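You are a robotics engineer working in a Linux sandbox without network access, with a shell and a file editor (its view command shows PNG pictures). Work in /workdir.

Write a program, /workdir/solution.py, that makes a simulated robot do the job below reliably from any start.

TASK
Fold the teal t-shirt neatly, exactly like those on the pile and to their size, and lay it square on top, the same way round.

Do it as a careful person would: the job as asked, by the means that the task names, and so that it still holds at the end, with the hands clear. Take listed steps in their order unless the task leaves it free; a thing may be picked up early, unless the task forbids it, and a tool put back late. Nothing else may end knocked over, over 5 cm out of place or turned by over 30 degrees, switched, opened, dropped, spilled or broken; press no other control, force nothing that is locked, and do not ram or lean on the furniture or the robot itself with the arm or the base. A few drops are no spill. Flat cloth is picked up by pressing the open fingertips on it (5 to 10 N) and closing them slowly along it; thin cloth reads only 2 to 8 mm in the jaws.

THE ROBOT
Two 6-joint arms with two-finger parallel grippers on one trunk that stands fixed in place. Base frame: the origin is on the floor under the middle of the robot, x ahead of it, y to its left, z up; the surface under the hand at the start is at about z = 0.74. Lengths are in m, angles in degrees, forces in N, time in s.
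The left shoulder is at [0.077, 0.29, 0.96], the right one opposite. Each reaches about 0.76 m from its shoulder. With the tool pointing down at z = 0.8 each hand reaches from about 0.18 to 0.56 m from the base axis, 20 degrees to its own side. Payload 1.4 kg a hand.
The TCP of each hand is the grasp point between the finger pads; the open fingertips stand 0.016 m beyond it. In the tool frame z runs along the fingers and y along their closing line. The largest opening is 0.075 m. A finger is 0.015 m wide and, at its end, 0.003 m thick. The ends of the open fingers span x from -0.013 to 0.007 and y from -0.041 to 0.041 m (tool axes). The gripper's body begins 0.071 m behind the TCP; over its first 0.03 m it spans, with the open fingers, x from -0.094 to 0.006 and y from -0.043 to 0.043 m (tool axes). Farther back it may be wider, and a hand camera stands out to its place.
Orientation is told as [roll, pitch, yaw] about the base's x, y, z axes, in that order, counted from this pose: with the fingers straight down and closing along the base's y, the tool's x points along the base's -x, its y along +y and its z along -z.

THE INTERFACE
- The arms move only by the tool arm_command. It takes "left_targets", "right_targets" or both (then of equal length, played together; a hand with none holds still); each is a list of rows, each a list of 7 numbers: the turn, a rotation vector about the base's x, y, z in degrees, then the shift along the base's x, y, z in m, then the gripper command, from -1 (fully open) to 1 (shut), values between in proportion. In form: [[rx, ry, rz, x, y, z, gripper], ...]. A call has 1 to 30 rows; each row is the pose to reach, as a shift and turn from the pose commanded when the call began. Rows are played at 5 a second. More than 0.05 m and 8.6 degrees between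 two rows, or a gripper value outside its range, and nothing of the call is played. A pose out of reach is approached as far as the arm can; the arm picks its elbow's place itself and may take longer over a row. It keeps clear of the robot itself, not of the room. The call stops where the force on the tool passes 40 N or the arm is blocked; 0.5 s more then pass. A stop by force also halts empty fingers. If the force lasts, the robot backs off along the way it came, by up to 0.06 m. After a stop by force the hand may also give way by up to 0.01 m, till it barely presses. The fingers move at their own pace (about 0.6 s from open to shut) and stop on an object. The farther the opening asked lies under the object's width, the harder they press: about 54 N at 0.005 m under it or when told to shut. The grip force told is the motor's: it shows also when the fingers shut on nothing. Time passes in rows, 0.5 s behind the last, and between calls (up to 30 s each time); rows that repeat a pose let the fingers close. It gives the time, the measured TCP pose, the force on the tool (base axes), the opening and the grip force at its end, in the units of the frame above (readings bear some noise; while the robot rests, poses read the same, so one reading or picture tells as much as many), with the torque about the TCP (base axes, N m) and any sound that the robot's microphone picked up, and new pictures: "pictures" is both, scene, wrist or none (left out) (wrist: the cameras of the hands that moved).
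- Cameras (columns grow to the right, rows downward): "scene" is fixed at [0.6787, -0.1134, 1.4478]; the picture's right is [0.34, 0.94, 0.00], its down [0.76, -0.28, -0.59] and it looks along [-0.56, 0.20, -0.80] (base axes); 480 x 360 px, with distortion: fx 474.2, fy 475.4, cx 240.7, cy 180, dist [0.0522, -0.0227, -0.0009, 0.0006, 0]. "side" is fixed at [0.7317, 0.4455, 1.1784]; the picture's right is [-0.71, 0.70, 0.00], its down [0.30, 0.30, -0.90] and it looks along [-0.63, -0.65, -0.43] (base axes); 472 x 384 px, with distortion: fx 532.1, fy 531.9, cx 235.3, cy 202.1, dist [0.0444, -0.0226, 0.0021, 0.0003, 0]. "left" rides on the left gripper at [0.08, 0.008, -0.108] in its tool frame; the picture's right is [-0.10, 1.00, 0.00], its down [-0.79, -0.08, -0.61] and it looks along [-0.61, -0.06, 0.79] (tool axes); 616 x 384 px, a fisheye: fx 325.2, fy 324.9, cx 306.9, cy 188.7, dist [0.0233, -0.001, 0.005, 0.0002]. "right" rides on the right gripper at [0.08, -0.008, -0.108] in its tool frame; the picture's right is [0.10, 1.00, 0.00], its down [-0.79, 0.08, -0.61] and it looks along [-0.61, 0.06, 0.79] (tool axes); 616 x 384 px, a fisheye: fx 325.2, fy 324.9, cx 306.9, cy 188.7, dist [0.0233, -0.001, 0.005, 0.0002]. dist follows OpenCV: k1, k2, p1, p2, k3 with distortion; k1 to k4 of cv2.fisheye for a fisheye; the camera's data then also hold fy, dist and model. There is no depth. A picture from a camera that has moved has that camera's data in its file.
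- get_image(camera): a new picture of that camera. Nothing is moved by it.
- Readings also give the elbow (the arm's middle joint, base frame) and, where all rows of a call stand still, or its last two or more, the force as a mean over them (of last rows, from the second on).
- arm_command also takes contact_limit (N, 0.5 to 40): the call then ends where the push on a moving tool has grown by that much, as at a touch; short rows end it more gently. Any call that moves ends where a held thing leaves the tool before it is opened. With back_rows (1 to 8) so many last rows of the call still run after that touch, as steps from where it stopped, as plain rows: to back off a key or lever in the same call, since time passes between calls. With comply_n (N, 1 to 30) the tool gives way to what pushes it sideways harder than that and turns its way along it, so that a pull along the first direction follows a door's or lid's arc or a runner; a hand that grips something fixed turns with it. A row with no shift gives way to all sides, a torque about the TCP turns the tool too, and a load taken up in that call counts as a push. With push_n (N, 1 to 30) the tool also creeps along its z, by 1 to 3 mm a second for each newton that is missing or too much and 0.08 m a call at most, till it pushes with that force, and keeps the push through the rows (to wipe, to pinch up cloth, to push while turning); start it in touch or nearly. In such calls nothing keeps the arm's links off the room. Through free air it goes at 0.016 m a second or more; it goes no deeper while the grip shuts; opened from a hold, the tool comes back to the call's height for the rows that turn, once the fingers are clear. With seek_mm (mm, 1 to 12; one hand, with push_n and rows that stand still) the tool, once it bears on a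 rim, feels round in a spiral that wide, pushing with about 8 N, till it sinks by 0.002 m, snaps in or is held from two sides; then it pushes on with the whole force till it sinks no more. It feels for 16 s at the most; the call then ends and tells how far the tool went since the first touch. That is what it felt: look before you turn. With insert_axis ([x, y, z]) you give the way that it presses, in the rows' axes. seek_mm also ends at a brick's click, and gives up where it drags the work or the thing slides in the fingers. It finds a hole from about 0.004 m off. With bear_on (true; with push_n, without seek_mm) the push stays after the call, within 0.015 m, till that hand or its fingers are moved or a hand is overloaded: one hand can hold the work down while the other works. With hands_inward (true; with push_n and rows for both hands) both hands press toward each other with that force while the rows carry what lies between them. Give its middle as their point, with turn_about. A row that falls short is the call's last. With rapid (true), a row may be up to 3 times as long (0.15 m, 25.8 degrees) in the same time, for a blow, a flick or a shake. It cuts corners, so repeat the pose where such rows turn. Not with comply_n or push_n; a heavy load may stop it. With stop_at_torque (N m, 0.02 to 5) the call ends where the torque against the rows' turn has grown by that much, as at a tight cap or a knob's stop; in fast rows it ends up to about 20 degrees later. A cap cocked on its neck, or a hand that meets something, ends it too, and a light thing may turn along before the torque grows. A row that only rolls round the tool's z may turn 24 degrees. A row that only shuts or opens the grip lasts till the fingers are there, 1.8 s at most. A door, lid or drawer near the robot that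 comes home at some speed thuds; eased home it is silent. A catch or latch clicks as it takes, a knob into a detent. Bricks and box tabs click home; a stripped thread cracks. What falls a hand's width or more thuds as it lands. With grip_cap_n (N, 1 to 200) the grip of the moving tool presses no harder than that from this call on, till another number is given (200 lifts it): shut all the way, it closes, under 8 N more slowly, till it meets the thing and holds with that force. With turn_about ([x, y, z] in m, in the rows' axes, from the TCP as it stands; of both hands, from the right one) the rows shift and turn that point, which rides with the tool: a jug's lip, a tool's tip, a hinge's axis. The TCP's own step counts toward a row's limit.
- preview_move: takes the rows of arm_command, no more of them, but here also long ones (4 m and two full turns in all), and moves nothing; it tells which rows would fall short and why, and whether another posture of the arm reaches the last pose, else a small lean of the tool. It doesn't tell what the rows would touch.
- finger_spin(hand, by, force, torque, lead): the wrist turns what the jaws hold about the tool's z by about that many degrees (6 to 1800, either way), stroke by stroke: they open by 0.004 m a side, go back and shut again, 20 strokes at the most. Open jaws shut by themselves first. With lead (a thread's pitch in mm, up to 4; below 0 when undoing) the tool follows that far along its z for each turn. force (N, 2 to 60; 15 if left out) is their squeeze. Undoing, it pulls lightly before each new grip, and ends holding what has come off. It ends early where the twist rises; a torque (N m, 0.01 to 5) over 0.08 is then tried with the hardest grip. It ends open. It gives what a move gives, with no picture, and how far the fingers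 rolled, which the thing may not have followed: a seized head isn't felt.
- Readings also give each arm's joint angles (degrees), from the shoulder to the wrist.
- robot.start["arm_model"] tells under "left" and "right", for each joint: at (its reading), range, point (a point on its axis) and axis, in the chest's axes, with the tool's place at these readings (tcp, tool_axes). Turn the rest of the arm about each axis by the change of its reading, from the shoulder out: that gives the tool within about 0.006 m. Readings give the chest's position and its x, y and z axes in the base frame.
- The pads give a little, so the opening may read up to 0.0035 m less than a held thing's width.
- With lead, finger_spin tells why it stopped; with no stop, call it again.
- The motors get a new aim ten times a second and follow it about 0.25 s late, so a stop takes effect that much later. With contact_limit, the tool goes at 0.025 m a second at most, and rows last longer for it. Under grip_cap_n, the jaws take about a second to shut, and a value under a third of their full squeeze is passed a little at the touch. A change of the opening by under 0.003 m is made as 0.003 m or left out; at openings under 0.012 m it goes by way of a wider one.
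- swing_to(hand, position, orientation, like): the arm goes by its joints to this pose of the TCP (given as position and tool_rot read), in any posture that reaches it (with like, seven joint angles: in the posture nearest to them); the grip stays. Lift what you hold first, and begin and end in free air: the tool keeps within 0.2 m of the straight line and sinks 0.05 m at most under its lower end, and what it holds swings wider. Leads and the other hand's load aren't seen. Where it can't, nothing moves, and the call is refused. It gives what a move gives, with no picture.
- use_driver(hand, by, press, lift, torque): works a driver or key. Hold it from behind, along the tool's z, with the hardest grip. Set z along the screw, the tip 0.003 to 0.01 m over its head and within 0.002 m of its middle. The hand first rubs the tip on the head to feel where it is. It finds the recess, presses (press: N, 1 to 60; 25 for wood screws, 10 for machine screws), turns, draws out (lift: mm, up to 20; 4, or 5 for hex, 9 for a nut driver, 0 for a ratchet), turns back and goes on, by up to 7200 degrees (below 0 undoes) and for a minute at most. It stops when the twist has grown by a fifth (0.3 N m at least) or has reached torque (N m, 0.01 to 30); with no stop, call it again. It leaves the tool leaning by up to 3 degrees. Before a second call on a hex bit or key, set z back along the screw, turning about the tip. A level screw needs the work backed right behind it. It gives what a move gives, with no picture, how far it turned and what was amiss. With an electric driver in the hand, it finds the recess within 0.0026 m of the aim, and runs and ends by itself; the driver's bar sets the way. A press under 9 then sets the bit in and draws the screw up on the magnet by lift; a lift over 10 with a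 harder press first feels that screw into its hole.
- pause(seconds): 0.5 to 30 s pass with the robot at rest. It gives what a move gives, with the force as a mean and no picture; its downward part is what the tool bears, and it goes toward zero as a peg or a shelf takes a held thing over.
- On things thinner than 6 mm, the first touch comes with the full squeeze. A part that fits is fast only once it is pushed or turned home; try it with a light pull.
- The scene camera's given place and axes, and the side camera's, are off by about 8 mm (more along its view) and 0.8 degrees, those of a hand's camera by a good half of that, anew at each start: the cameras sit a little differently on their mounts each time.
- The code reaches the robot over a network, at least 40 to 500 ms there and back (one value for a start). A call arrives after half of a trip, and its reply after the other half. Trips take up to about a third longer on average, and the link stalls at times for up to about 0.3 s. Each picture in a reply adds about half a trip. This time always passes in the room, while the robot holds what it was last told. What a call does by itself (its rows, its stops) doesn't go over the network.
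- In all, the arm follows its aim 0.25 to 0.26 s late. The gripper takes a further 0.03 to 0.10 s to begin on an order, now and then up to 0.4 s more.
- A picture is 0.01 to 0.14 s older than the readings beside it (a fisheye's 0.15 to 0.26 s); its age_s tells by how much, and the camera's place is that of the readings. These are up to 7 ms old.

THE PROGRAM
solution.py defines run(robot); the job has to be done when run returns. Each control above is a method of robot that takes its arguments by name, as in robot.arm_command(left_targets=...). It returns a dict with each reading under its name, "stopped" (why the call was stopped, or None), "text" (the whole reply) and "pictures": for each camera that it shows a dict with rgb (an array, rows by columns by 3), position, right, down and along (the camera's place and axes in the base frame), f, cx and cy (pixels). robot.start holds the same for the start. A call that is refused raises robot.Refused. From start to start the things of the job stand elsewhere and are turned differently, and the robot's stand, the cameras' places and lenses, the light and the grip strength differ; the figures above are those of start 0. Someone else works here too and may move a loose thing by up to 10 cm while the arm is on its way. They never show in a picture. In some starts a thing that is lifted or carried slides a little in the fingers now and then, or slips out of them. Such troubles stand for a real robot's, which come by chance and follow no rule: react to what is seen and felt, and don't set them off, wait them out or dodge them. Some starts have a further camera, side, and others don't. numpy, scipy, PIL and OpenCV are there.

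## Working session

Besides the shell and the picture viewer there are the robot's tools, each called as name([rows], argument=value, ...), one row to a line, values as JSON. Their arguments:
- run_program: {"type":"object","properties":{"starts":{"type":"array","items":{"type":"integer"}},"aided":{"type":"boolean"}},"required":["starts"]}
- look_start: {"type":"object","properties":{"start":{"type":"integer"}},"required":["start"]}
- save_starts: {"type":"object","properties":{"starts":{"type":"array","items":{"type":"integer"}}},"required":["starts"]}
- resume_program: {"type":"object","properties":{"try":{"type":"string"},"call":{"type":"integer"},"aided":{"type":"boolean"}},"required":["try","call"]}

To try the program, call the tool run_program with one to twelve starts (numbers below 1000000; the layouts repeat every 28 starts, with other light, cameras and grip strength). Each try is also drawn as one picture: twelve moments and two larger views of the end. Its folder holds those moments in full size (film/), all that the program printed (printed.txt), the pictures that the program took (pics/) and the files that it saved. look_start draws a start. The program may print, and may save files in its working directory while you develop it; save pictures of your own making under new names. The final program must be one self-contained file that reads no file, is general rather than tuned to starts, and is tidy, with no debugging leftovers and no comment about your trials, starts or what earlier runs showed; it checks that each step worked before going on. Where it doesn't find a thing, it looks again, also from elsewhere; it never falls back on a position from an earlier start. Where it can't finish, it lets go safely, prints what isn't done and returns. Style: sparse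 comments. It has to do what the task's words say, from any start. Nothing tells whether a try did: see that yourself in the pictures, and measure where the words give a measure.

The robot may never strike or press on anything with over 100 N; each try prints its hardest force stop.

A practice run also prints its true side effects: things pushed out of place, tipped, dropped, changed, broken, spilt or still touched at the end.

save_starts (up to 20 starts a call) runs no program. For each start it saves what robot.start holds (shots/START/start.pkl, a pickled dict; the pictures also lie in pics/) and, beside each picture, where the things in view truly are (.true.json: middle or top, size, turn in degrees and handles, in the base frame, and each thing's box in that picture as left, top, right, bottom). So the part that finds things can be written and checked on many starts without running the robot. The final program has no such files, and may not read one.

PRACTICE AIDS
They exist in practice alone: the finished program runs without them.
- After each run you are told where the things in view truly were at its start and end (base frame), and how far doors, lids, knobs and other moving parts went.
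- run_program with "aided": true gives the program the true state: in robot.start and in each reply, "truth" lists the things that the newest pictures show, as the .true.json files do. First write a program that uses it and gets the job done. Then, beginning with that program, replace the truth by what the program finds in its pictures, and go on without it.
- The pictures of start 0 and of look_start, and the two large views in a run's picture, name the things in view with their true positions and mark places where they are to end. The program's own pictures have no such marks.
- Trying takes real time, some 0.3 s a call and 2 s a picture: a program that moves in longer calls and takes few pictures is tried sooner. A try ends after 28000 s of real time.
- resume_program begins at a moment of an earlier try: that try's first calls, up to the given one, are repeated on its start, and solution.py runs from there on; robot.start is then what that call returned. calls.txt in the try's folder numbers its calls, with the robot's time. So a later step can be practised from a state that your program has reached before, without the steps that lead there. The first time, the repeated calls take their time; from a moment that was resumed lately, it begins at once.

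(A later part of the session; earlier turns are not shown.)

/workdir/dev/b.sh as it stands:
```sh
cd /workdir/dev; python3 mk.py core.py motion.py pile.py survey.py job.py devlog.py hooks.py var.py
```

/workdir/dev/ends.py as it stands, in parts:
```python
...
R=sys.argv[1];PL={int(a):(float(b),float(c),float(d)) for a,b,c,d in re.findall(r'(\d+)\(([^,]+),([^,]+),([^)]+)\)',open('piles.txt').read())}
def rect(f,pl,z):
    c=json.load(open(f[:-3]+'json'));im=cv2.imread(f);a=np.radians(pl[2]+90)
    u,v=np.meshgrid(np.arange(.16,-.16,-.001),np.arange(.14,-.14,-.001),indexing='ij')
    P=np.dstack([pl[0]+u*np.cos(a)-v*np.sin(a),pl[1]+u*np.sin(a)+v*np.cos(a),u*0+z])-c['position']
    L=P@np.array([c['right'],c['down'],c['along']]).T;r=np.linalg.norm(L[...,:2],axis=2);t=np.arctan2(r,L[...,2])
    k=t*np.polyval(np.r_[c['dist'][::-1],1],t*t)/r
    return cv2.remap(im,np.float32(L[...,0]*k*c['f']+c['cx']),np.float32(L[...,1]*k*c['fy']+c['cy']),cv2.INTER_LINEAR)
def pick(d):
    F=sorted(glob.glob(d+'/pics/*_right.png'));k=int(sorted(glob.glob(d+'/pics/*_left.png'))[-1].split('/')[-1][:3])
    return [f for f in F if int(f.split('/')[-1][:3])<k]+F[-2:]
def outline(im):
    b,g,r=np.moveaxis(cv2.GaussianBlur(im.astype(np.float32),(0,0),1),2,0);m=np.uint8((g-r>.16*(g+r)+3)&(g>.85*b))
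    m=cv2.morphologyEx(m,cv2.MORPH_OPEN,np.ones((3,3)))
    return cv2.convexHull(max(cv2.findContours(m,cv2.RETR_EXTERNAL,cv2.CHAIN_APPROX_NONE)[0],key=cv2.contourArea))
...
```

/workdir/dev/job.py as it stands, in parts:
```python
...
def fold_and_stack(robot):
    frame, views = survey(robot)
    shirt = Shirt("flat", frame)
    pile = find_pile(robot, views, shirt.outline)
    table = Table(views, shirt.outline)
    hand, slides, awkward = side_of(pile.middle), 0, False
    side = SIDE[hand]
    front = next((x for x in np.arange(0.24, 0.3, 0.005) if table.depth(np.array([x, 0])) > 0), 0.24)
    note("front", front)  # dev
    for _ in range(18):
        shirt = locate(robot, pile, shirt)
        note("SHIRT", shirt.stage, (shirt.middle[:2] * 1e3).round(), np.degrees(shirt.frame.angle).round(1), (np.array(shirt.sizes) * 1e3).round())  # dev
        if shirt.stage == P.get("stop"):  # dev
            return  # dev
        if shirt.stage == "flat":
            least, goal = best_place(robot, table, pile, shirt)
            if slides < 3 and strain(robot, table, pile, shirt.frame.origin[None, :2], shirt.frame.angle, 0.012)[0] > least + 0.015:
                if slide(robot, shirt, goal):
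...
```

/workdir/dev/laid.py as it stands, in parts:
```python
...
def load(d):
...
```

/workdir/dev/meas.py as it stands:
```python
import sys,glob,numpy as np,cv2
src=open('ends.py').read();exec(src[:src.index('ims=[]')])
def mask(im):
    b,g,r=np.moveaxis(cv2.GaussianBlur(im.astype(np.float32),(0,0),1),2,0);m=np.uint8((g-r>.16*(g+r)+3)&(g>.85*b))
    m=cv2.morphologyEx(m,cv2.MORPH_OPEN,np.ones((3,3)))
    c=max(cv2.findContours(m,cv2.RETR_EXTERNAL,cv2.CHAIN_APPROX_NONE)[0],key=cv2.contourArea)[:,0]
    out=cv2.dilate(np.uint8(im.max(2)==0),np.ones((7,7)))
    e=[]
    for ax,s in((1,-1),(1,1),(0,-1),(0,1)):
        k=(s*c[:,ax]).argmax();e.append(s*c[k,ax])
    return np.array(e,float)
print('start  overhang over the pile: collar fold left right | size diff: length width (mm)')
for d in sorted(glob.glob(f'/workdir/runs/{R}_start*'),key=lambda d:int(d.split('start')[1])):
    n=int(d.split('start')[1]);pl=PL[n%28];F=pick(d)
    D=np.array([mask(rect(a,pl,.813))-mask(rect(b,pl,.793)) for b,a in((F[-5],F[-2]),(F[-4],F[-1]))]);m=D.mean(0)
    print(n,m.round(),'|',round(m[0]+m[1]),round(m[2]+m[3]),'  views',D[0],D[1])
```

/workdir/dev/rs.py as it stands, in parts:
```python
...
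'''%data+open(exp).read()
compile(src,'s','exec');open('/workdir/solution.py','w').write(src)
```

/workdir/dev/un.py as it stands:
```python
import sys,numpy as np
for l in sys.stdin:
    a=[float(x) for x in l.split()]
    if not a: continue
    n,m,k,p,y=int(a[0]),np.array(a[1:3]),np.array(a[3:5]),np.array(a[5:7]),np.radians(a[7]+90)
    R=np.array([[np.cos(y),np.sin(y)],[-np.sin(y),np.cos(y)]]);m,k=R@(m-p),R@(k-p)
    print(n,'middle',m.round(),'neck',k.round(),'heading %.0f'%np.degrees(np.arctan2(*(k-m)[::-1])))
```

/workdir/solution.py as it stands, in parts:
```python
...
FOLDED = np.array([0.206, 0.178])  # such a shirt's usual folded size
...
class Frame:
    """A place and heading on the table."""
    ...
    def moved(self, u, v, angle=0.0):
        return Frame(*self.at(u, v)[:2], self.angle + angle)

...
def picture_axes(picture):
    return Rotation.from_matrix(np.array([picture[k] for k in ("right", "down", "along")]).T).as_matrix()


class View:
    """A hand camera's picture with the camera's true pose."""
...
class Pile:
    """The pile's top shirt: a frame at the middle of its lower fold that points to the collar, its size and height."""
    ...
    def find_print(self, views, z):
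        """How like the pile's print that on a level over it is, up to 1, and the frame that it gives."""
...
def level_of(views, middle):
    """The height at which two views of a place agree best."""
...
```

```bash
cd /workdir/dev; python3 un.py <<'E'
2064 355 -309 459 -324 355 -313 -99
2065 473 -415 577 -444 482 -425 -104
2066 486 -304 594 -314 488 -308 -85
2067 358 -340 472 -340 377 -344 -91
2068 476 -350 571 -394 476 -351 -117
2069 466 -530 572 -554 468 -533 -108
2070 390 -314 496 -343 400 -319 -110
2071 443 -530 548 -491 453 -531 -67
2072 363 -432 460 -401 368 -428 -64
2073 389 -304 475 -364 382 -305 -118
2074 552 -270 657 -293 562 -272 -106
2075 332 -387 432 -432 345 -400 -115
E
python3 meas.py 062 | sed 's/ *views.*//'; python3 ends.py 062
```

```text
2064 middle [-1.  4.] neck [104.   5.] heading 1
2065 middle [-11.   8.] neck [97.  5.] heading -2
2066 middle [-2.  4.] neck [105. -15.] heading -10
2067 middle [-19.   4.] neck [95.  6.] heading 1
2068 middle [-0.  1.] neck [104.   5.] heading 2
2069 middle [-3.  2.] neck [105.  12.] heading 5
2070 middle [-11.   1.] neck [98. 10.] heading 5
2071 middle [-9.  5.] neck [103.  -0.] heading -3
2072 middle [-6. -1.] neck [ 95. -16.] heading -8
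2073 middle [6. 4.] neck [110.  -8.] heading -7
2074 middle [-10.  -1.] neck [97.  6.] heading 4
2075 middle [-17.   6.] neck [92.  8.] heading 1
start  overhang over the pile: collar fold left right | size diff: length width (mm)
2064 [10. -0.  6. -1.] | 10 6
2065 [ 5.  6. 12.  0.] | 12 12
2066 [ 8. -2. 10. 16.] | 6 26
2067 [ 1. 18.  8. -0.] | 18 7
2068 [10. -4. 10.  3.] | 7 13
2069 [10.  4.  8.  3.] | 14 11
2070 [ 2.  4. 10. -1.] | 6 8
2071 [ 5.  3.  5. -6.] | 8 0
2072 [8. 9. 4. 9.] | 17 13
2073 [11. -2.  1.  3.] | 9 4
2074 [ 2.  6.  2. -1.] | 8 1
2075 [-1. 14.  6.  0.] | 12 6
```

View /tmp/g.png

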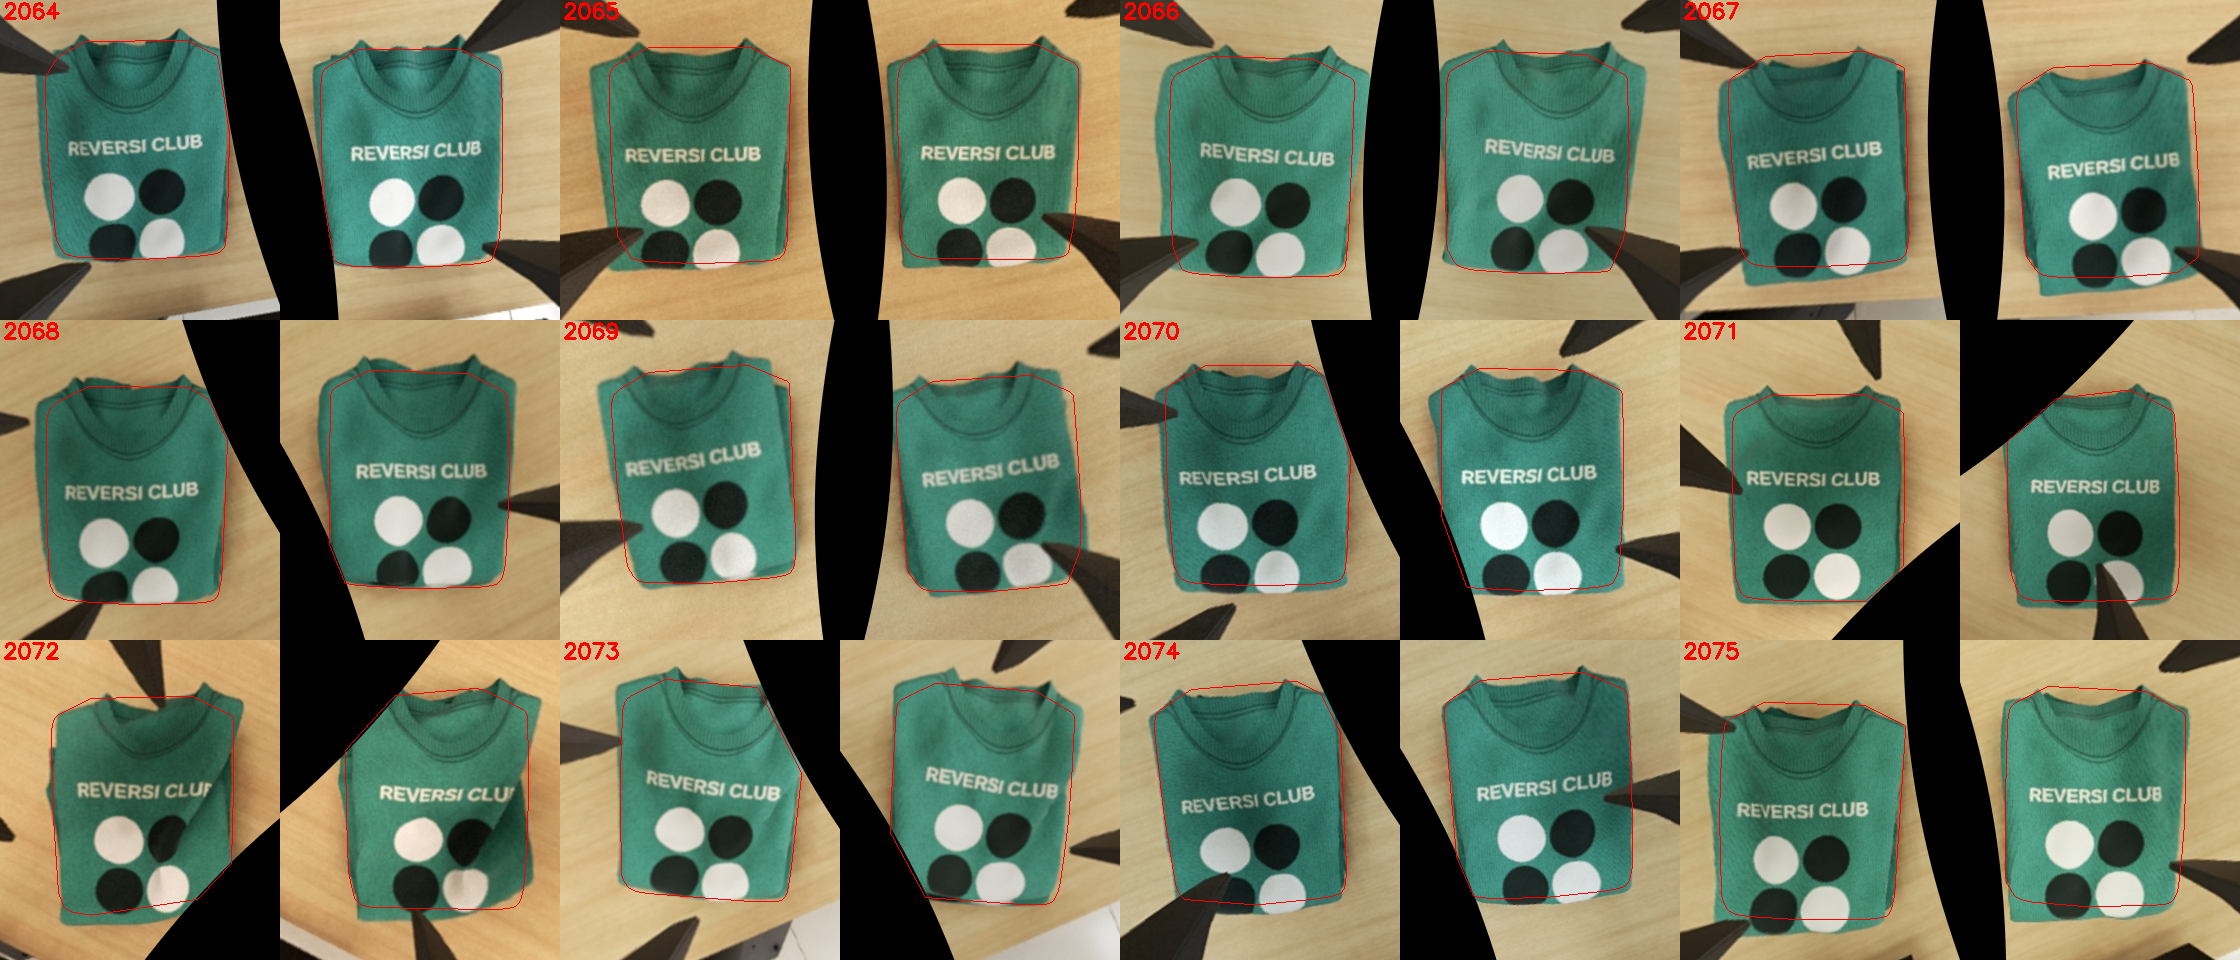

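```bash
cd /workdir; cat > dev/trail.py <<'E'
import sys,glob,cv2,numpy as np
rows=[]
for d in sys.argv[2:]:
    F=sorted(glob.glob(f'/workdir/runs/{d}/pics/*_[lr]*.png'));ims=[]
    for k in eval(sys.argv[1]):
        im=cv2.resize(cv2.imread(F[k])[:320,90:526],(327,240),interpolation=cv2.INTER_AREA);cv2.putText(im,F[k].split('/')[-1][:5],(3,18),0,.6,(0,0,255),2);ims.append(im)
    rows+=[np.hstack(ims[:len(ims)//2]),np.hstack(ims[len(ims)//2:])]
cv2.imwrite('/tmp/g.png',np.vstack(rows))
E
ls runs/062_start2072/pics/*png | xargs -n1 basename | tail -32 | tr '\n' ' '; python3 dev/trail.py "[-26,-25,-22,-21,-20,-17,-13,-12,-11,-10,-4,-3]" 062_start2072 062_start2066
```

```text
020_right.png 023_right.png 028_left.png 028_right.png 031_left.png 031_right.png 036_left.png 036_right.png 040_left.png 049_left.png 049_right.png 053_right.png 062_left.png 062_right.png 064_left.png 064_right.png 073_left.png 075_left.png 078_left.png 087_right.png 089_right.png 093_left.png 093_right.png 100_right.png 103_right.png 105_right.png 108_right.png 110_right.png 117_left.png 120_left.png 135_right.png 138_right.png 
```

View /tmp/g.png

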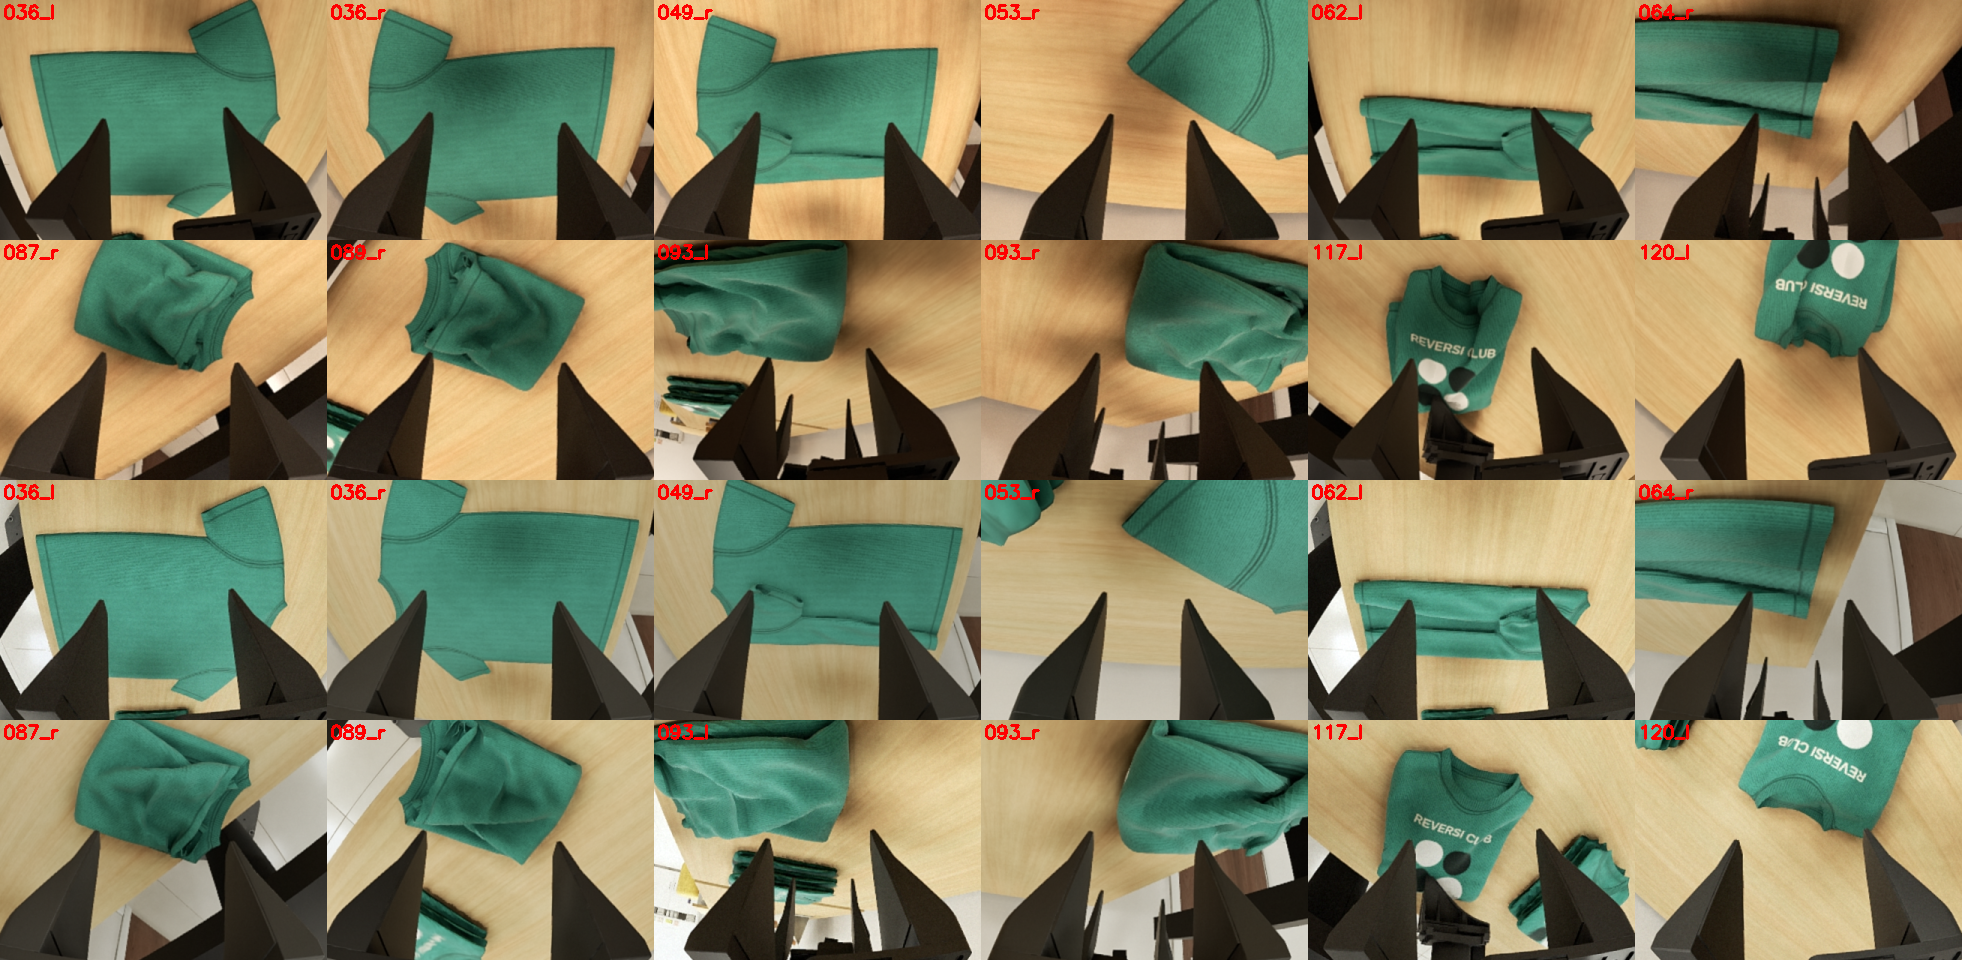

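```bash
cd /workdir; python3 dev/trail.py "[-9,-8,-5,-4,-2,-1]" 062_start2072; python3 - <<'E'
import cv2,numpy as np
im=cv2.imread('/tmp/g.png');cv2.imwrite('/tmp/g.png',np.hstack([im[:240],im[240:]]))
E
```

```text
(no output)
```

View /tmp/g.png

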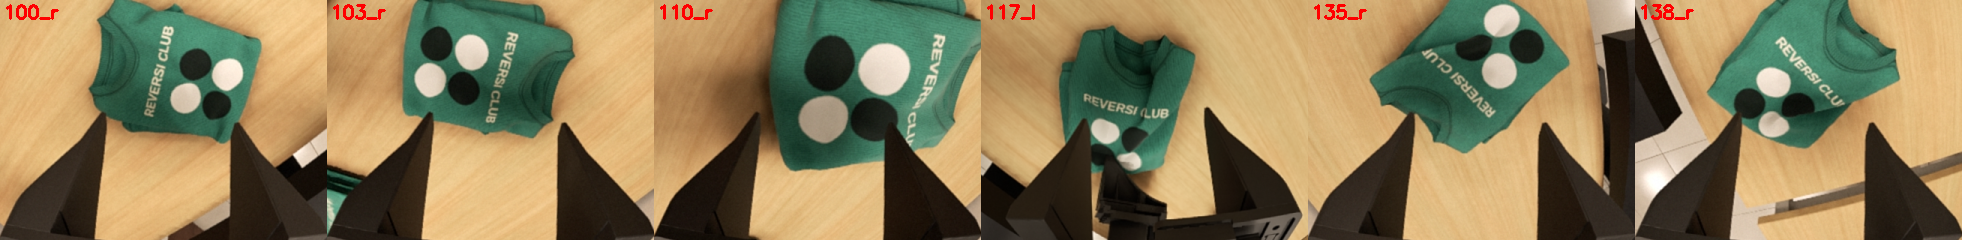

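```bash
cd /workdir/dev; cat > wid2.py <<'E'
import glob,re,sys,numpy as np
np.set_printoptions(suppress=True,precision=1,linewidth=200)
for Rs in sys.argv[1:]:
    A=[]
    for R in Rs.split(','):
      for d in sorted(glob.glob(f'/workdir/runs/{R}_start*')):
        T=open(d+'/trace.txt').read();E=re.search(r'TRUE end top (\S+) c (\[.*?\]) neck (\[.*?\]) cor (\[\[.*?\]\])',T);S=re.findall(r'SHIRT (strip|packet) \[.*?\] \S+ \[(.*?)\]',T);C=re.findall(r'CHECK (\S+) (\S+) \[\s*(\S+)\s+(\S+)\s*\] (\S+)',T)
        if not(E and C): continue
        q=np.array(eval(E[4]));o=np.argsort(q[:,0]);s=[[float(x) for x in v.split()] for k,v in S];w=np.ptp(q[o[2:],1])
        D=re.findall(r'DRIFT .*?\] \S+ \[(.*?)\]',T);r=2*float(D[-1].split()[2]) if D else np.nan
        A.append([2*s[0][2],2*s[1][2],2*s[-1][2],r,w,w-2*s[-1][2],w-r,np.ptp(q[o[:2],1]),q[o[2:],0].mean()-q[o[:2],0].mean(),eval(E[3])[1],q[o[2:],1].mean(),q[o[:2],1].mean(),float(C[-1][0])*100,float(E[1])*1e3])
    A=np.array(A);print(Rs,len(A),'strip packet up reh end end-up end-reh foldw len neck sh fold like top');print(np.nanmean(A,0));print(np.nanstd(A,0))
E
python3 wid2.py 037,038 039,040,041 045,047,048,049,050,054 061 2>/dev/null
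```

```text
037,038 22 strip packet up reh end end-up end-reh foldw len neck sh fold like top
[176.2 172.1 183.4   nan 180.9  -2.5   nan 153.1 197.1  -3.6  -1.8   0.8  94.2 843.7]
[ 5.8  6.6 10.8  nan 10.1  8.8  nan  6.   5.4 14.2 10.9  3.8  1.6  3. ]
039,040,041 32 strip packet up reh end end-up end-reh foldw len neck sh fold like top
[175.9 171.2 183.9 182.3 185.4   1.5   3.1 153.2 197.    1.8   4.    0.1  94.2 842.5]
[ 5.9  6.6 11.6 12.8 14.8 11.6  6.1  6.4  6.7 10.8  9.2  4.6  1.5  3.9]
045,047,048,049,050,054 69 strip packet up reh end end-up end-reh foldw len neck sh fold like top
[175.  171.4 184.2 180.5 185.1   0.9   4.5 154.9 196.5  -0.5   1.8  -0.   94.9 837.1]
[ 5.4  5.4  9.8  9.8 12.9 11.   8.1  6.7  5.6  9.8  7.1  4.3  1.3  4.6]
061 12 strip packet up reh end end-up end-reh foldw len neck sh fold like top
[175.5 170.5 185.5 184.7 187.5   2.    2.8 155.3 196.2   0.6   3.1  -0.9  93.7 838. ]
[ 4.   3.8 10.7  7.4 10.2 11.9  8.2  5.3  4.3  6.5  6.3  4.   2.5  3.1]
```

```bash
cd /workdir/dev; cat > like.py <<'E'
import sys,glob,json,re,cv2,numpy as np
exec(open('/workdir/solution.py').read())
src=open('ends.py').read();R=None;exec(src[src.index('PL='):src.index('def rect')]);exec(src[src.index('def pick'):src.index('def outline')])
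class Stub:
    hand='right'
    def __init__(s,c): s.c=c
    def joints(s,r): return None
    def camera(s,q): return np.array(s.c['position']),picture_axes(s.c)
def view(f):
    c=json.load(open(f[:-3]+'json'));c['rgb']=cv2.imread(f)[:,:,::-1];return View({'pictures':{'right':c}},Stub(c))
for R in sys.argv[1:]:
    out=[]
    for d in sorted(glob.glob(f'/workdir/runs/{R}_start*')):
        n=int(d.split('start')[1]);pl=PL[n%28];F=pick(d);a=[view(f) for f in F[-5:-3]];b=[view(f) for f in F[-2:]];m=np.array([*pl[:2],.8])
        top=level_of(a,m);pile=Pile(Frame(*pl[:2],np.radians(pl[2]+90)).moved(-.103,0),FOLDED,top,a)
        out.append('%d %.2f'%(n,pile.find_print(b,level_of(b,m))[0]))
    print(R,', '.join(out))
E
python3 like.py 051 052 055 056 062
```

```text
051 2016 0.95, 2017 0.96, 2018 0.96, 2019 0.95, 2020 0.93, 2021 0.94, 2022 0.96, 2023 0.96, 2024 0.94, 2025 0.97, 2026 0.94, 2027 0.95
052 2028 0.96, 2029 0.96, 2030 0.96, 2031 0.93, 2032 0.95, 2033 0.96, 2034 0.95, 2035 0.95, 2036 0.96, 2037 0.95, 2038 0.96, 2039 0.95
055 2040 0.95, 2041 0.96, 2042 0.96, 2043 0.95, 2044 0.94, 2045 0.93, 2046 0.90, 2047 0.94, 2048 0.96, 2049 0.97, 2050 0.96, 2051 0.96
056 2052 0.95, 2053 0.93, 2054 0.95, 2055 0.94, 2056 0.96, 2057 0.96, 2058 0.95, 2059 0.93, 2060 0.96, 2061 0.96, 2062 0.95, 2063 0.94
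062 2064 0.94, 2065 0.95, 2066 0.94, 2067 0.97, 2068 0.97, 2069 0.97, 2070 0.95, 2071 0.96, 2072 0.94, 2073 0.95, 2074 0.95, 2075 0.96
```

```bash
cd /workdir; python3 - <<'E'
import cv2,numpy as np
a=[cv2.imread(f'runs/062_start{n}/pics/{k}_right.png')[:260,120:500] for n,k in((2072,135),(2072,138))]
b=cv2.imread('runs/062_start2072/film.png')[600:];b=cv2.resize(b,(832,260),interpolation=cv2.INTER_AREA)
cv2.imwrite('/tmp/g.png',np.hstack(a+[b]))
E
```

```text
(no output)
```

View /tmp/g.png

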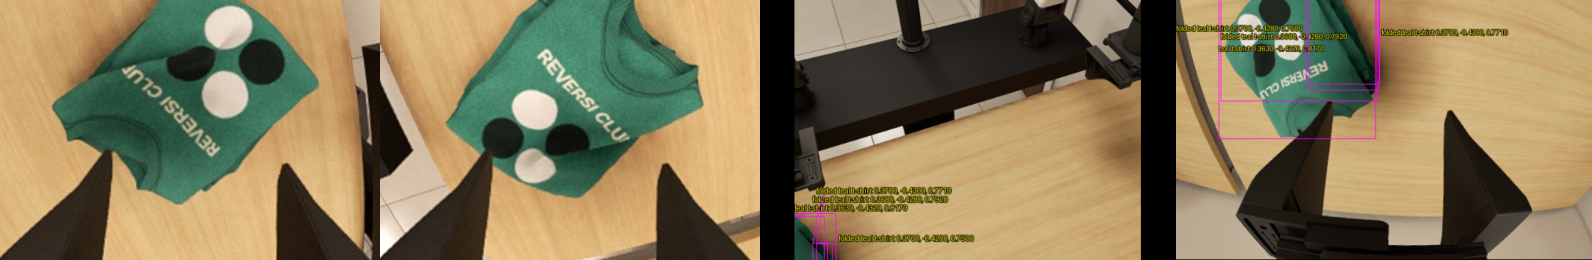

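run_program(starts=[2076,2077,2078,2079,2080,2081,2082,2083,2084,2085,2086,2087])

```text
start 2076: the program ran to its end; ended at 292 s after 104 calls; force stops 0; side effects: none; picture: runs/063_start2076/film.png
truly, at the start (base frame, m): teal t-shirt middle [0.507, 0.106, 0.742], its own corners (two of the hem, then the upper outer ends) [[0.258, -0.033, 0.742], [0.296, 0.298, 0.742], [0.65, 0.344, 0.743], [0.592, -0.158, 0.743]], the middle of its top edge [0.709, 0.083, 0.742], 100% lying open; folded teal t-shirt middle [0.398, -0.348, 0.792], turned -78.0 degrees; folded teal t-shirt middle [0.41, -0.343, 0.771], turned -77.0 degrees; folded teal t-shirt middle [0.403, -0.338, 0.75], turned -79.0 degrees
truly, at the end (base frame, m): teal t-shirt middle [0.375, -0.347, 0.816], its own corners (two of the hem, then the upper outer ends) [[0.459, -0.322, 0.821], [0.463, -0.325, 0.815], [0.404, -0.319, 0.824], [0.442, -0.383, 0.807]], the middle of its top edge [0.476, -0.326, 0.804], 25% lying open; folded teal t-shirt middle [0.398, -0.348, 0.792], turned -78.0 degrees; folded teal t-shirt middle [0.41, -0.343, 0.771], turned -77.0 degrees; folded teal t-shirt middle [0.403, -0.338, 0.75], turned -79.0 degrees
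The t-shirt lies folded on the pile.

start 2077: the program ran to its end; ended at 283 s after 104 calls; force stops 0; side effects: none; picture: runs/063_start2077/film.png
truly, at the start (base frame, m): teal t-shirt middle [0.485, 0.113, 0.742], its own corners (two of the hem, then the upper outer ends) [[0.255, -0.056, 0.742], [0.252, 0.277, 0.742], [0.597, 0.366, 0.743], [0.602, -0.139, 0.743]], the middle of its top edge [0.688, 0.115, 0.742], 100% lying open; folded teal t-shirt middle [0.334, -0.321, 0.792], turned -74.0 degrees; folded teal t-shirt middle [0.345, -0.319, 0.771], turned -72.0 degrees; folded teal t-shirt middle [0.338, -0.313, 0.75], turned -75.0 degrees
truly, at the end (base frame, m): teal t-shirt middle [0.325, -0.322, 0.815], its own corners (two of the hem, then the upper outer ends) [[0.417, -0.291, 0.815], [0.441, -0.32, 0.811], [0.356, -0.27, 0.822], [0.395, -0.343, 0.813]], the middle of its top edge [0.429, -0.291, 0.812], 27% lying open; folded teal t-shirt middle [0.334, -0.321, 0.792], turned -74.0 degrees; folded teal t-shirt middle [0.345, -0.319, 0.771], turned -72.0 degrees; folded teal t-shirt middle [0.338, -0.313, 0.75], turned -75.0 degrees
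The t-shirt lies folded on the pile.

start 2078: the program ran to its end; ended at 354 s after 111 calls; force stops 0; side effects: none; picture: runs/063_start2078/film.png
truly, at the start (base frame, m): teal t-shirt middle [0.513, -0.094, 0.742], its own corners (two of the hem, then the upper outer ends) [[0.283, -0.263, 0.742], [0.28, 0.07, 0.742], [0.625, 0.16, 0.743], [0.631, -0.345, 0.743]], the middle of its top edge [0.716, -0.092, 0.742], 100% lying open; folded teal t-shirt middle [0.525, -0.467, 0.792], turned -84.0 degrees; folded teal t-shirt middle [0.538, -0.463, 0.771], turned -83.0 degrees; folded teal t-shirt middle [0.531, -0.46, 0.75], turned -86.0 degrees
truly, at the end (base frame, m): teal t-shirt middle [0.516, -0.46, 0.815], its own corners (two of the hem, then the upper outer ends) [[0.614, -0.458, 0.816], [0.624, -0.449, 0.813], [0.537, -0.414, 0.816], [0.568, -0.512, 0.812]], the middle of its top edge [0.621, -0.444, 0.824], 25% lying open; folded teal t-shirt middle [0.525, -0.467, 0.792], turned -84.0 degrees; folded teal t-shirt middle [0.538, -0.463, 0.771], turned -83.0 degrees; folded teal t-shirt middle [0.531, -0.46, 0.75], turned -86.0 degrees
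The t-shirt lies folded on the pile.

start 2079: the program ran to its end; ended at 363 s after 148 calls; force stops 0; side effects: none; picture: runs/063_start2079/film.png
truly, at the start (base frame, m): teal t-shirt middle [0.464, 0.094, 0.742], its own corners (two of the hem, then the upper outer ends) [[0.279, -0.124, 0.742], [0.199, 0.199, 0.742], [0.515, 0.366, 0.743], [0.636, -0.124, 0.743]], the middle of its top edge [0.661, 0.142, 0.742], 100% lying open; folded teal t-shirt middle [0.432, -0.331, 0.792], turned -116.0 degrees; folded teal t-shirt middle [0.438, -0.333, 0.771], turned -114.0 degrees; folded teal t-shirt middle [0.435, -0.325, 0.75], turned -117.0 degrees
truly, at the end (base frame, m): teal t-shirt middle [0.482, 0.102, 0.748], its own corners (two of the hem, then the upper outer ends) [[0.258, 0.049, 0.747], [0.284, 0.167, 0.756], [0.594, 0.064, 0.755], [0.592, 0.15, 0.768]], the middle of its top edge [0.679, 0.1, 0.742], 52% lying open; folded teal t-shirt middle [0.432, -0.331, 0.792], turned -116.0 degrees; folded teal t-shirt middle [0.438, -0.333, 0.771], turned -114.0 degrees; folded teal t-shirt middle [0.435, -0.325, 0.75], turned -117.0 degrees
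The t-shirt is not folded and stacked as asked: too many steps had to be repeated

start 2080: the program ran to its end; ended at 311 s after 104 calls; force stops 0; side effects: none; picture: runs/063_start2080/film.png
truly, at the start (base frame, m): teal t-shirt middle [0.537, 0.097, 0.742], its own corners (two of the hem, then the upper outer ends) [[0.326, -0.095, 0.742], [0.288, 0.236, 0.742], [0.623, 0.36, 0.743], [0.68, -0.141, 0.743]], the middle of its top edge [0.739, 0.119, 0.742], 100% lying open; folded teal t-shirt middle [0.505, -0.304, 0.792], turned -99.0 degrees; folded teal t-shirt middle [0.514, -0.313, 0.771], turned -97.0 degrees; folded teal t-shirt middle [0.509, -0.308, 0.75], turned -100.0 degrees
truly, at the end (base frame, m): teal t-shirt middle [0.498, -0.304, 0.815], its own corners (two of the hem, then the upper outer ends) [[0.611, -0.301, 0.814], [0.589, -0.318, 0.812], [0.548, -0.278, 0.817], [0.515, -0.36, 0.811]], the middle of its top edge [0.605, -0.317, 0.817], 25% lying open; folded teal t-shirt middle [0.505, -0.304, 0.792], turned -98.0 degrees; folded teal t-shirt middle [0.514, -0.313, 0.771], turned -97.0 degrees; folded teal t-shirt middle [0.509, -0.308, 0.75], turned -100.0 degrees
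The t-shirt lies folded on the pile.

start 2081: the program ran to its end; ended at 293 s after 105 calls; force stops 0; side effects: none; picture: runs/063_start2081/film.png
truly, at the start (base frame, m): teal t-shirt middle [0.464, 0.131, 0.742], its own corners (two of the hem, then the upper outer ends) [[0.25, -0.057, 0.742], [0.218, 0.275, 0.742], [0.554, 0.394, 0.743], [0.603, -0.109, 0.743]], the middle of its top edge [0.666, 0.151, 0.742], 100% lying open; folded teal t-shirt middle [0.523, -0.334, 0.792], turned -98.0 degrees; folded teal t-shirt middle [0.533, -0.343, 0.771], turned -97.0 degrees; folded teal t-shirt middle [0.527, -0.338, 0.75], turned -100.0 degrees
truly, at the end (base frame, m): teal t-shirt middle [0.514, -0.326, 0.815], its own corners (two of the hem, then the upper outer ends) [[0.617, -0.335, 0.818], [0.597, -0.364, 0.809], [0.566, -0.318, 0.817], [0.56, -0.388, 0.812]], the middle of its top edge [0.622, -0.343, 0.825], 24% lying open; folded teal t-shirt middle [0.522, -0.334, 0.792], turned -98.0 degrees; folded teal t-shirt middle [0.533, -0.343, 0.771], turned -97.0 degrees; folded teal t-shirt middle [0.527, -0.338, 0.75], turned -100.0 degrees
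The t-shirt lies folded on the pile.

start 2082: the program ran to its end; ended at 294 s after 99 calls; force stops 0; side effects: none; picture: runs/063_start2082/film.png
truly, at the start (base frame, m): teal t-shirt middle [0.484, 0.074, 0.742], its own corners (two of the hem, then the upper outer ends) [[0.213, -0.015, 0.742], [0.313, 0.302, 0.742], [0.669, 0.28, 0.743], [0.517, -0.201, 0.743]], the middle of its top edge [0.677, 0.013, 0.742], 100% lying open; folded teal t-shirt middle [0.34, -0.431, 0.792], turned -76.0 degrees; folded teal t-shirt middle [0.351, -0.427, 0.771], turned -75.0 degrees; folded teal t-shirt middle [0.344, -0.422, 0.75], turned -77.0 degrees
truly, at the end (base frame, m): teal t-shirt middle [0.325, -0.412, 0.814], its own corners (two of the hem, then the upper outer ends) [[0.411, -0.36, 0.816], [0.447, -0.422, 0.821], [0.352, -0.367, 0.824], [0.389, -0.432, 0.811]], the middle of its top edge [0.43, -0.392, 0.808], 27% lying open; folded teal t-shirt middle [0.34, -0.431, 0.792], turned -76.0 degrees; folded teal t-shirt middle [0.351, -0.427, 0.771], turned -75.0 degrees; folded teal t-shirt middle [0.344, -0.422, 0.75], turned -77.0 degrees
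The t-shirt lies folded on the pile.

start 2083: the program ran to its end; ended at 351 s after 113 calls; force stops 0; side effects: none; picture: runs/063_start2083/film.png
truly, at the start (base frame, m): teal t-shirt middle [0.457, 0.138, 0.742], its own corners (two of the hem, then the upper outer ends) [[0.275, -0.081, 0.742], [0.191, 0.241, 0.742], [0.504, 0.412, 0.743], [0.632, -0.077, 0.743]], the middle of its top edge [0.653, 0.19, 0.742], 100% lying open; folded teal t-shirt middle [0.4, -0.312, 0.792], turned -107.0 degrees; folded teal t-shirt middle [0.408, -0.32, 0.771], turned -106.0 degrees; folded teal t-shirt middle [0.404, -0.312, 0.75], turned -108.0 degrees
truly, at the end (base frame, m): teal t-shirt middle [0.391, -0.307, 0.815], its own corners (two of the hem, then the upper outer ends) [[0.487, -0.331, 0.812], [0.482, -0.371, 0.813], [0.439, -0.293, 0.816], [0.412, -0.373, 0.814]], the middle of its top edge [0.49, -0.348, 0.809], 26% lying open; folded teal t-shirt middle [0.4, -0.312, 0.792], turned -107.0 degrees; folded teal t-shirt middle [0.408, -0.32, 0.771], turned -106.0 degrees; folded teal t-shirt middle [0.404, -0.312, 0.75], turned -108.0 degrees
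The t-shirt lies folded on the pile.

start 2084: the program ran to its end; ended at 308 s after 98 calls; force stops 0; side effects: none; picture: runs/063_start2084/film.png
truly, at the start (base frame, m): teal t-shirt middle [0.48, -0.055, 0.742], its own corners (two of the hem, then the upper outer ends) [[0.252, -0.227, 0.742], [0.245, 0.106, 0.742], [0.589, 0.2, 0.743], [0.601, -0.305, 0.742]], the middle of its top edge [0.683, -0.051, 0.742], 100% lying open; folded teal t-shirt middle [0.416, -0.481, 0.792], turned -84.0 degrees; folded teal t-shirt middle [0.428, -0.476, 0.771], turned -83.0 degrees; folded teal t-shirt middle [0.422, -0.473, 0.75], turned -85.0 degrees
truly, at the end (base frame, m): teal t-shirt middle [0.411, -0.478, 0.815], its own corners (two of the hem, then the upper outer ends) [[0.501, -0.465, 0.812], [0.504, -0.477, 0.812], [0.455, -0.446, 0.818], [0.472, -0.509, 0.821]], the middle of its top edge [0.52, -0.465, 0.804], 27% lying open; folded teal t-shirt middle [0.416, -0.481, 0.792], turned -84.0 degrees; folded teal t-shirt middle [0.428, -0.476, 0.771], turned -83.0 degrees; folded teal t-shirt middle [0.422, -0.473, 0.75], turned -85.0 degrees
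The t-shirt lies folded on the pile.

start 2085: the program ran to its end; ended at 330 s after 110 calls; force stops 0; side effects: none; picture: runs/063_start2085/film.png
truly, at the start (base frame, m): teal t-shirt middle [0.474, 0.005, 0.742], its own corners (two of the hem, then the upper outer ends) [[0.231, -0.144, 0.742], [0.255, 0.188, 0.742], [0.607, 0.249, 0.743], [0.57, -0.255, 0.743]], the middle of its top edge [0.676, -0.009, 0.742], 100% lying open; folded teal t-shirt middle [0.479, -0.452, 0.792], turned -64.0 degrees; folded teal t-shirt middle [0.489, -0.453, 0.771], turned -63.0 degrees; folded teal t-shirt middle [0.481, -0.451, 0.75], turned -65.0 degrees
truly, at the end (base frame, m): teal t-shirt middle [0.471, -0.451, 0.815], its own corners (two of the hem, then the upper outer ends) [[0.525, -0.36, 0.818], [0.576, -0.423, 0.805], [0.482, -0.392, 0.822], [0.547, -0.465, 0.815]], the middle of its top edge [0.573, -0.409, 0.811], 27% lying open; folded teal t-shirt middle [0.479, -0.452, 0.792], turned -64.0 degrees; folded teal t-shirt middle [0.489, -0.453, 0.771], turned -63.0 degrees; folded teal t-shirt middle [0.481, -0.451, 0.75], turned -65.0 degrees
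The t-shirt lies folded on the pile.

start 2086: the program ran to its end; ended at 282 s after 98 calls; force stops 0; side effects: none; picture: runs/063_start2086/film.png
truly, at the start (base frame, m): teal t-shirt middle [0.477, -0.042, 0.742], its own corners (two of the hem, then the upper outer ends) [[0.26, -0.227, 0.742], [0.232, 0.105, 0.742], [0.571, 0.219, 0.743], [0.613, -0.284, 0.743]], the middle of its top edge [0.679, -0.025, 0.742], 100% lying open; folded teal t-shirt middle [0.459, -0.471, 0.792], turned -96.0 degrees; folded teal t-shirt middle [0.469, -0.478, 0.771], turned -95.0 degrees; folded teal t-shirt middle [0.463, -0.474, 0.75], turned -98.0 degrees
truly, at the end (base frame, m): teal t-shirt middle [0.447, -0.466, 0.815], its own corners (two of the hem, then the upper outer ends) [[0.536, -0.441, 0.81], [0.539, -0.486, 0.815], [0.487, -0.459, 0.823], [0.494, -0.527, 0.807]], the middle of its top edge [0.551, -0.483, 0.809], 26% lying open; folded teal t-shirt middle [0.459, -0.471, 0.792], turned -96.0 degrees; folded teal t-shirt middle [0.469, -0.478, 0.771], turned -95.0 degrees; folded teal t-shirt middle [0.463, -0.474, 0.75], turned -98.0 degrees
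The t-shirt lies folded on the pile.

start 2087: the program ran to its end; ended at 275 s after 98 calls; force stops 0; side effects: none; picture: runs/063_start2087/film.png
truly, at the start (base frame, m): teal t-shirt middle [0.476, 0.077, 0.742], its own corners (two of the hem, then the upper outer ends) [[0.213, -0.033, 0.742], [0.288, 0.292, 0.742], [0.645, 0.297, 0.743], [0.531, -0.194, 0.743]], the middle of its top edge [0.674, 0.032, 0.742], 100% lying open; folded teal t-shirt middle [0.399, -0.346, 0.792], turned -87.0 degrees; folded teal t-shirt middle [0.412, -0.344, 0.771], turned -86.0 degrees; folded teal t-shirt middle [0.406, -0.341, 0.75], turned -88.0 degrees
truly, at the end (base frame, m): teal t-shirt middle [0.387, -0.343, 0.814], its own corners (two of the hem, then the upper outer ends) [[0.486, -0.325, 0.816], [0.513, -0.374, 0.809], [0.417, -0.328, 0.818], [0.433, -0.392, 0.812]], the middle of its top edge [0.491, -0.336, 0.82], 26% lying open; folded teal t-shirt middle [0.399, -0.346, 0.792], turned -87.0 degrees; folded teal t-shirt middle [0.412, -0.344, 0.771], turned -86.0 degrees; folded teal t-shirt middle [0.406, -0.341, 0.75], turned -88.0 degrees
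The t-shirt lies folded on the pile.
```

```bash
cd /workdir; ls runs/063_start2079/pics/*png | xargs -n1 basename | sed 's/.png//' | tr '\n' ' '; sed -n '44,70p' runs/063_start2079/calls.txt | tr '\n' ';'
```

```text
000_left 000_right 000_scene 000_side 002_left 002_right 005_left 005_right 007_left 007_right 010_left 010_right 013_left 013_right 016_left 016_right 020_right 023_right 026_left 026_right 029_left 029_right 036_left 036_right 040_left 047_left 047_right 051_right 061_left 061_right 063_left 063_right 070_left 070_right 073_left 073_right 079_left 079_right 082_left 082_right 088_left 088_right 090_left 090_right 097_left 097_right 099_left 099_right 105_left 105_right 108_left 108_right 114_left 114_right 116_left 116_right 122_left 122_right 124_left 124_right 130_left 130_right 132_left 132_right 138_left 138_right 141_left 141_right 146_left 146_right 149_left 149_right 154_left 154_right 157_left 157_right 162_left 162_right 165_left 165_right 170_left 170_right 172_left 172_right 178_left 178_right 180_left 180_right 44 111.3 s arm_command;45 114.9 s arm_command;46 116.1 s arm_command;47 119.5 s arm_command;48 121.3 s arm_command;49 124.1 s arm_command;50 126.7 s arm_command;51 127.8 s arm_command;52 131.5 s arm_command;53 132.6 s arm_command;54 136.2 s arm_command;55 137.9 s arm_command;56 140.8 s arm_command;57 143.3 s arm_command;58 144.5 s arm_command;59 148.2 s arm_command;60 149.4 s arm_command;61 152.9 s arm_command;62 154.7 s arm_command;63 157.5 s arm_command;64 160.2 s arm_command;65 161.4 s arm_command;66 165.0 s arm_command;67 166.2 s arm_command;68 169.7 s arm_command;69 171.4 s arm_command;70 174.2 s arm_command;
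```

View /workdir/runs/063_start2079/film.png

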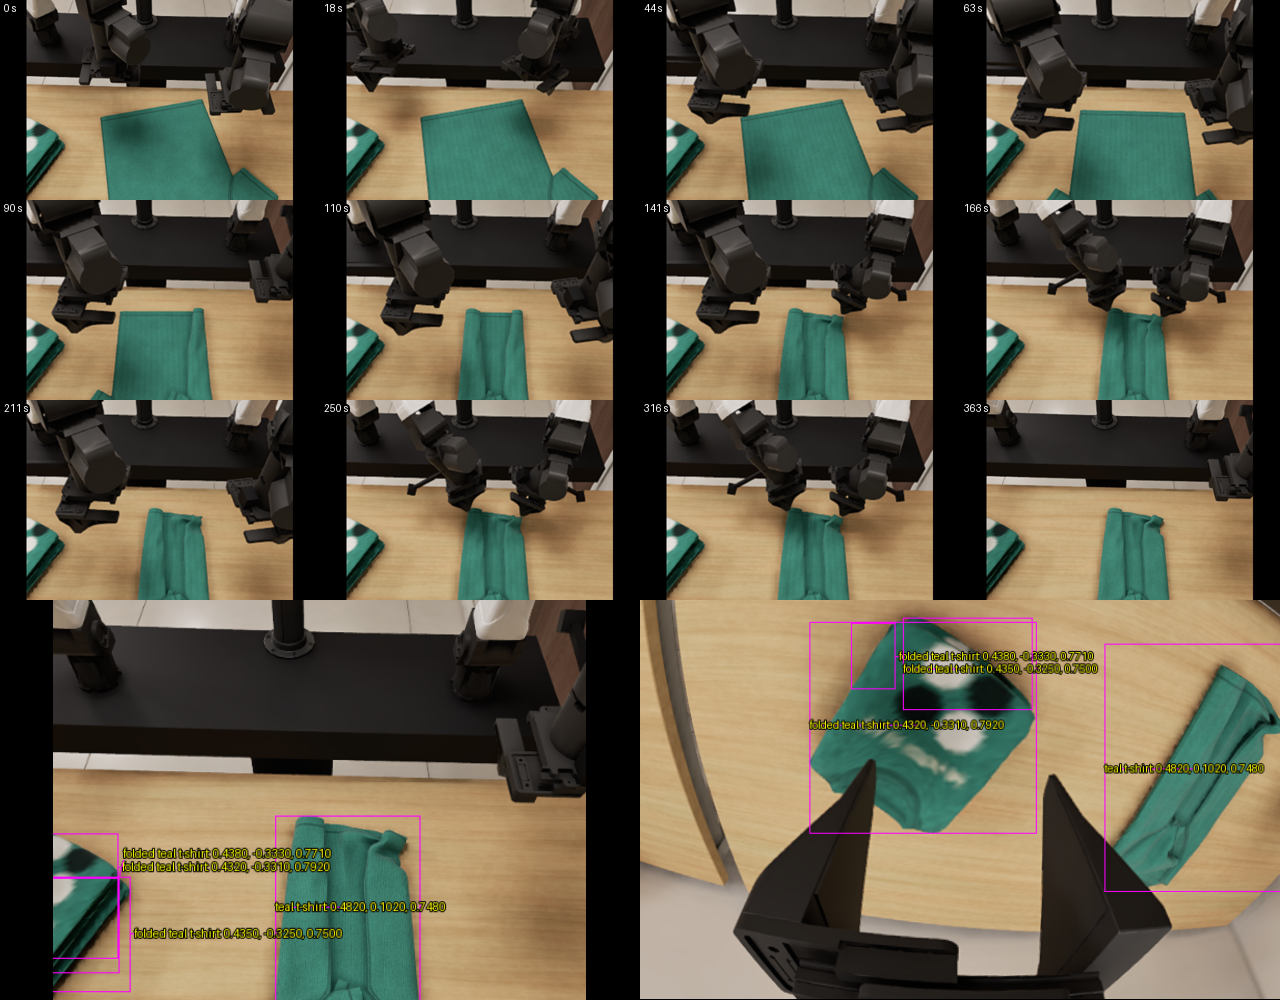

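```bash
cd /workdir/dev; cat > var.py <<'E'
VARIANTS={None:{'nv':1,'show':('strip','packet'),'stop':'packet','tries':7}}
E
grep -n "for _ in range(18)" job.py; sed -i 's/    for _ in range(18):/    for _ in range(18):\n        if _ == P.get("tries"): return  # dev/' job.py; sed -n '/^def pinch/,/^def swing/p' job.py; ./b.sh
```

```text
396:    for _ in range(18):
def pinch(robot, shirt, aims, outward, span, force=6):
    """Presses one finger of each hand on its aim and draws the other up to it from outward; False if any holds nothing."""
    wide = {hand: aim.but(outward[hand] * span / 2, opening=span) for hand, aim in aims.items()}
    shut = {hand: aim.but(outward[hand] * 0.002, opening=0) for hand, aim in aims.items()}
    if not approach(robot, shirt, wide):
        return False
    done = robot.move(each(wide, 0.006 * UP, 3), each(wide, rows=2, press=force), {}, each(shut, rows=4, press=force), {"rows": 2})
    if done and all(robot.holds(hand) for hand in aims):
        return True
    robot.move(each(wide, rows=3), each(wide, 0.08 * UP))
    return False


def swing(robot, starts, ends, height, rows, fullness):
46 keys
```

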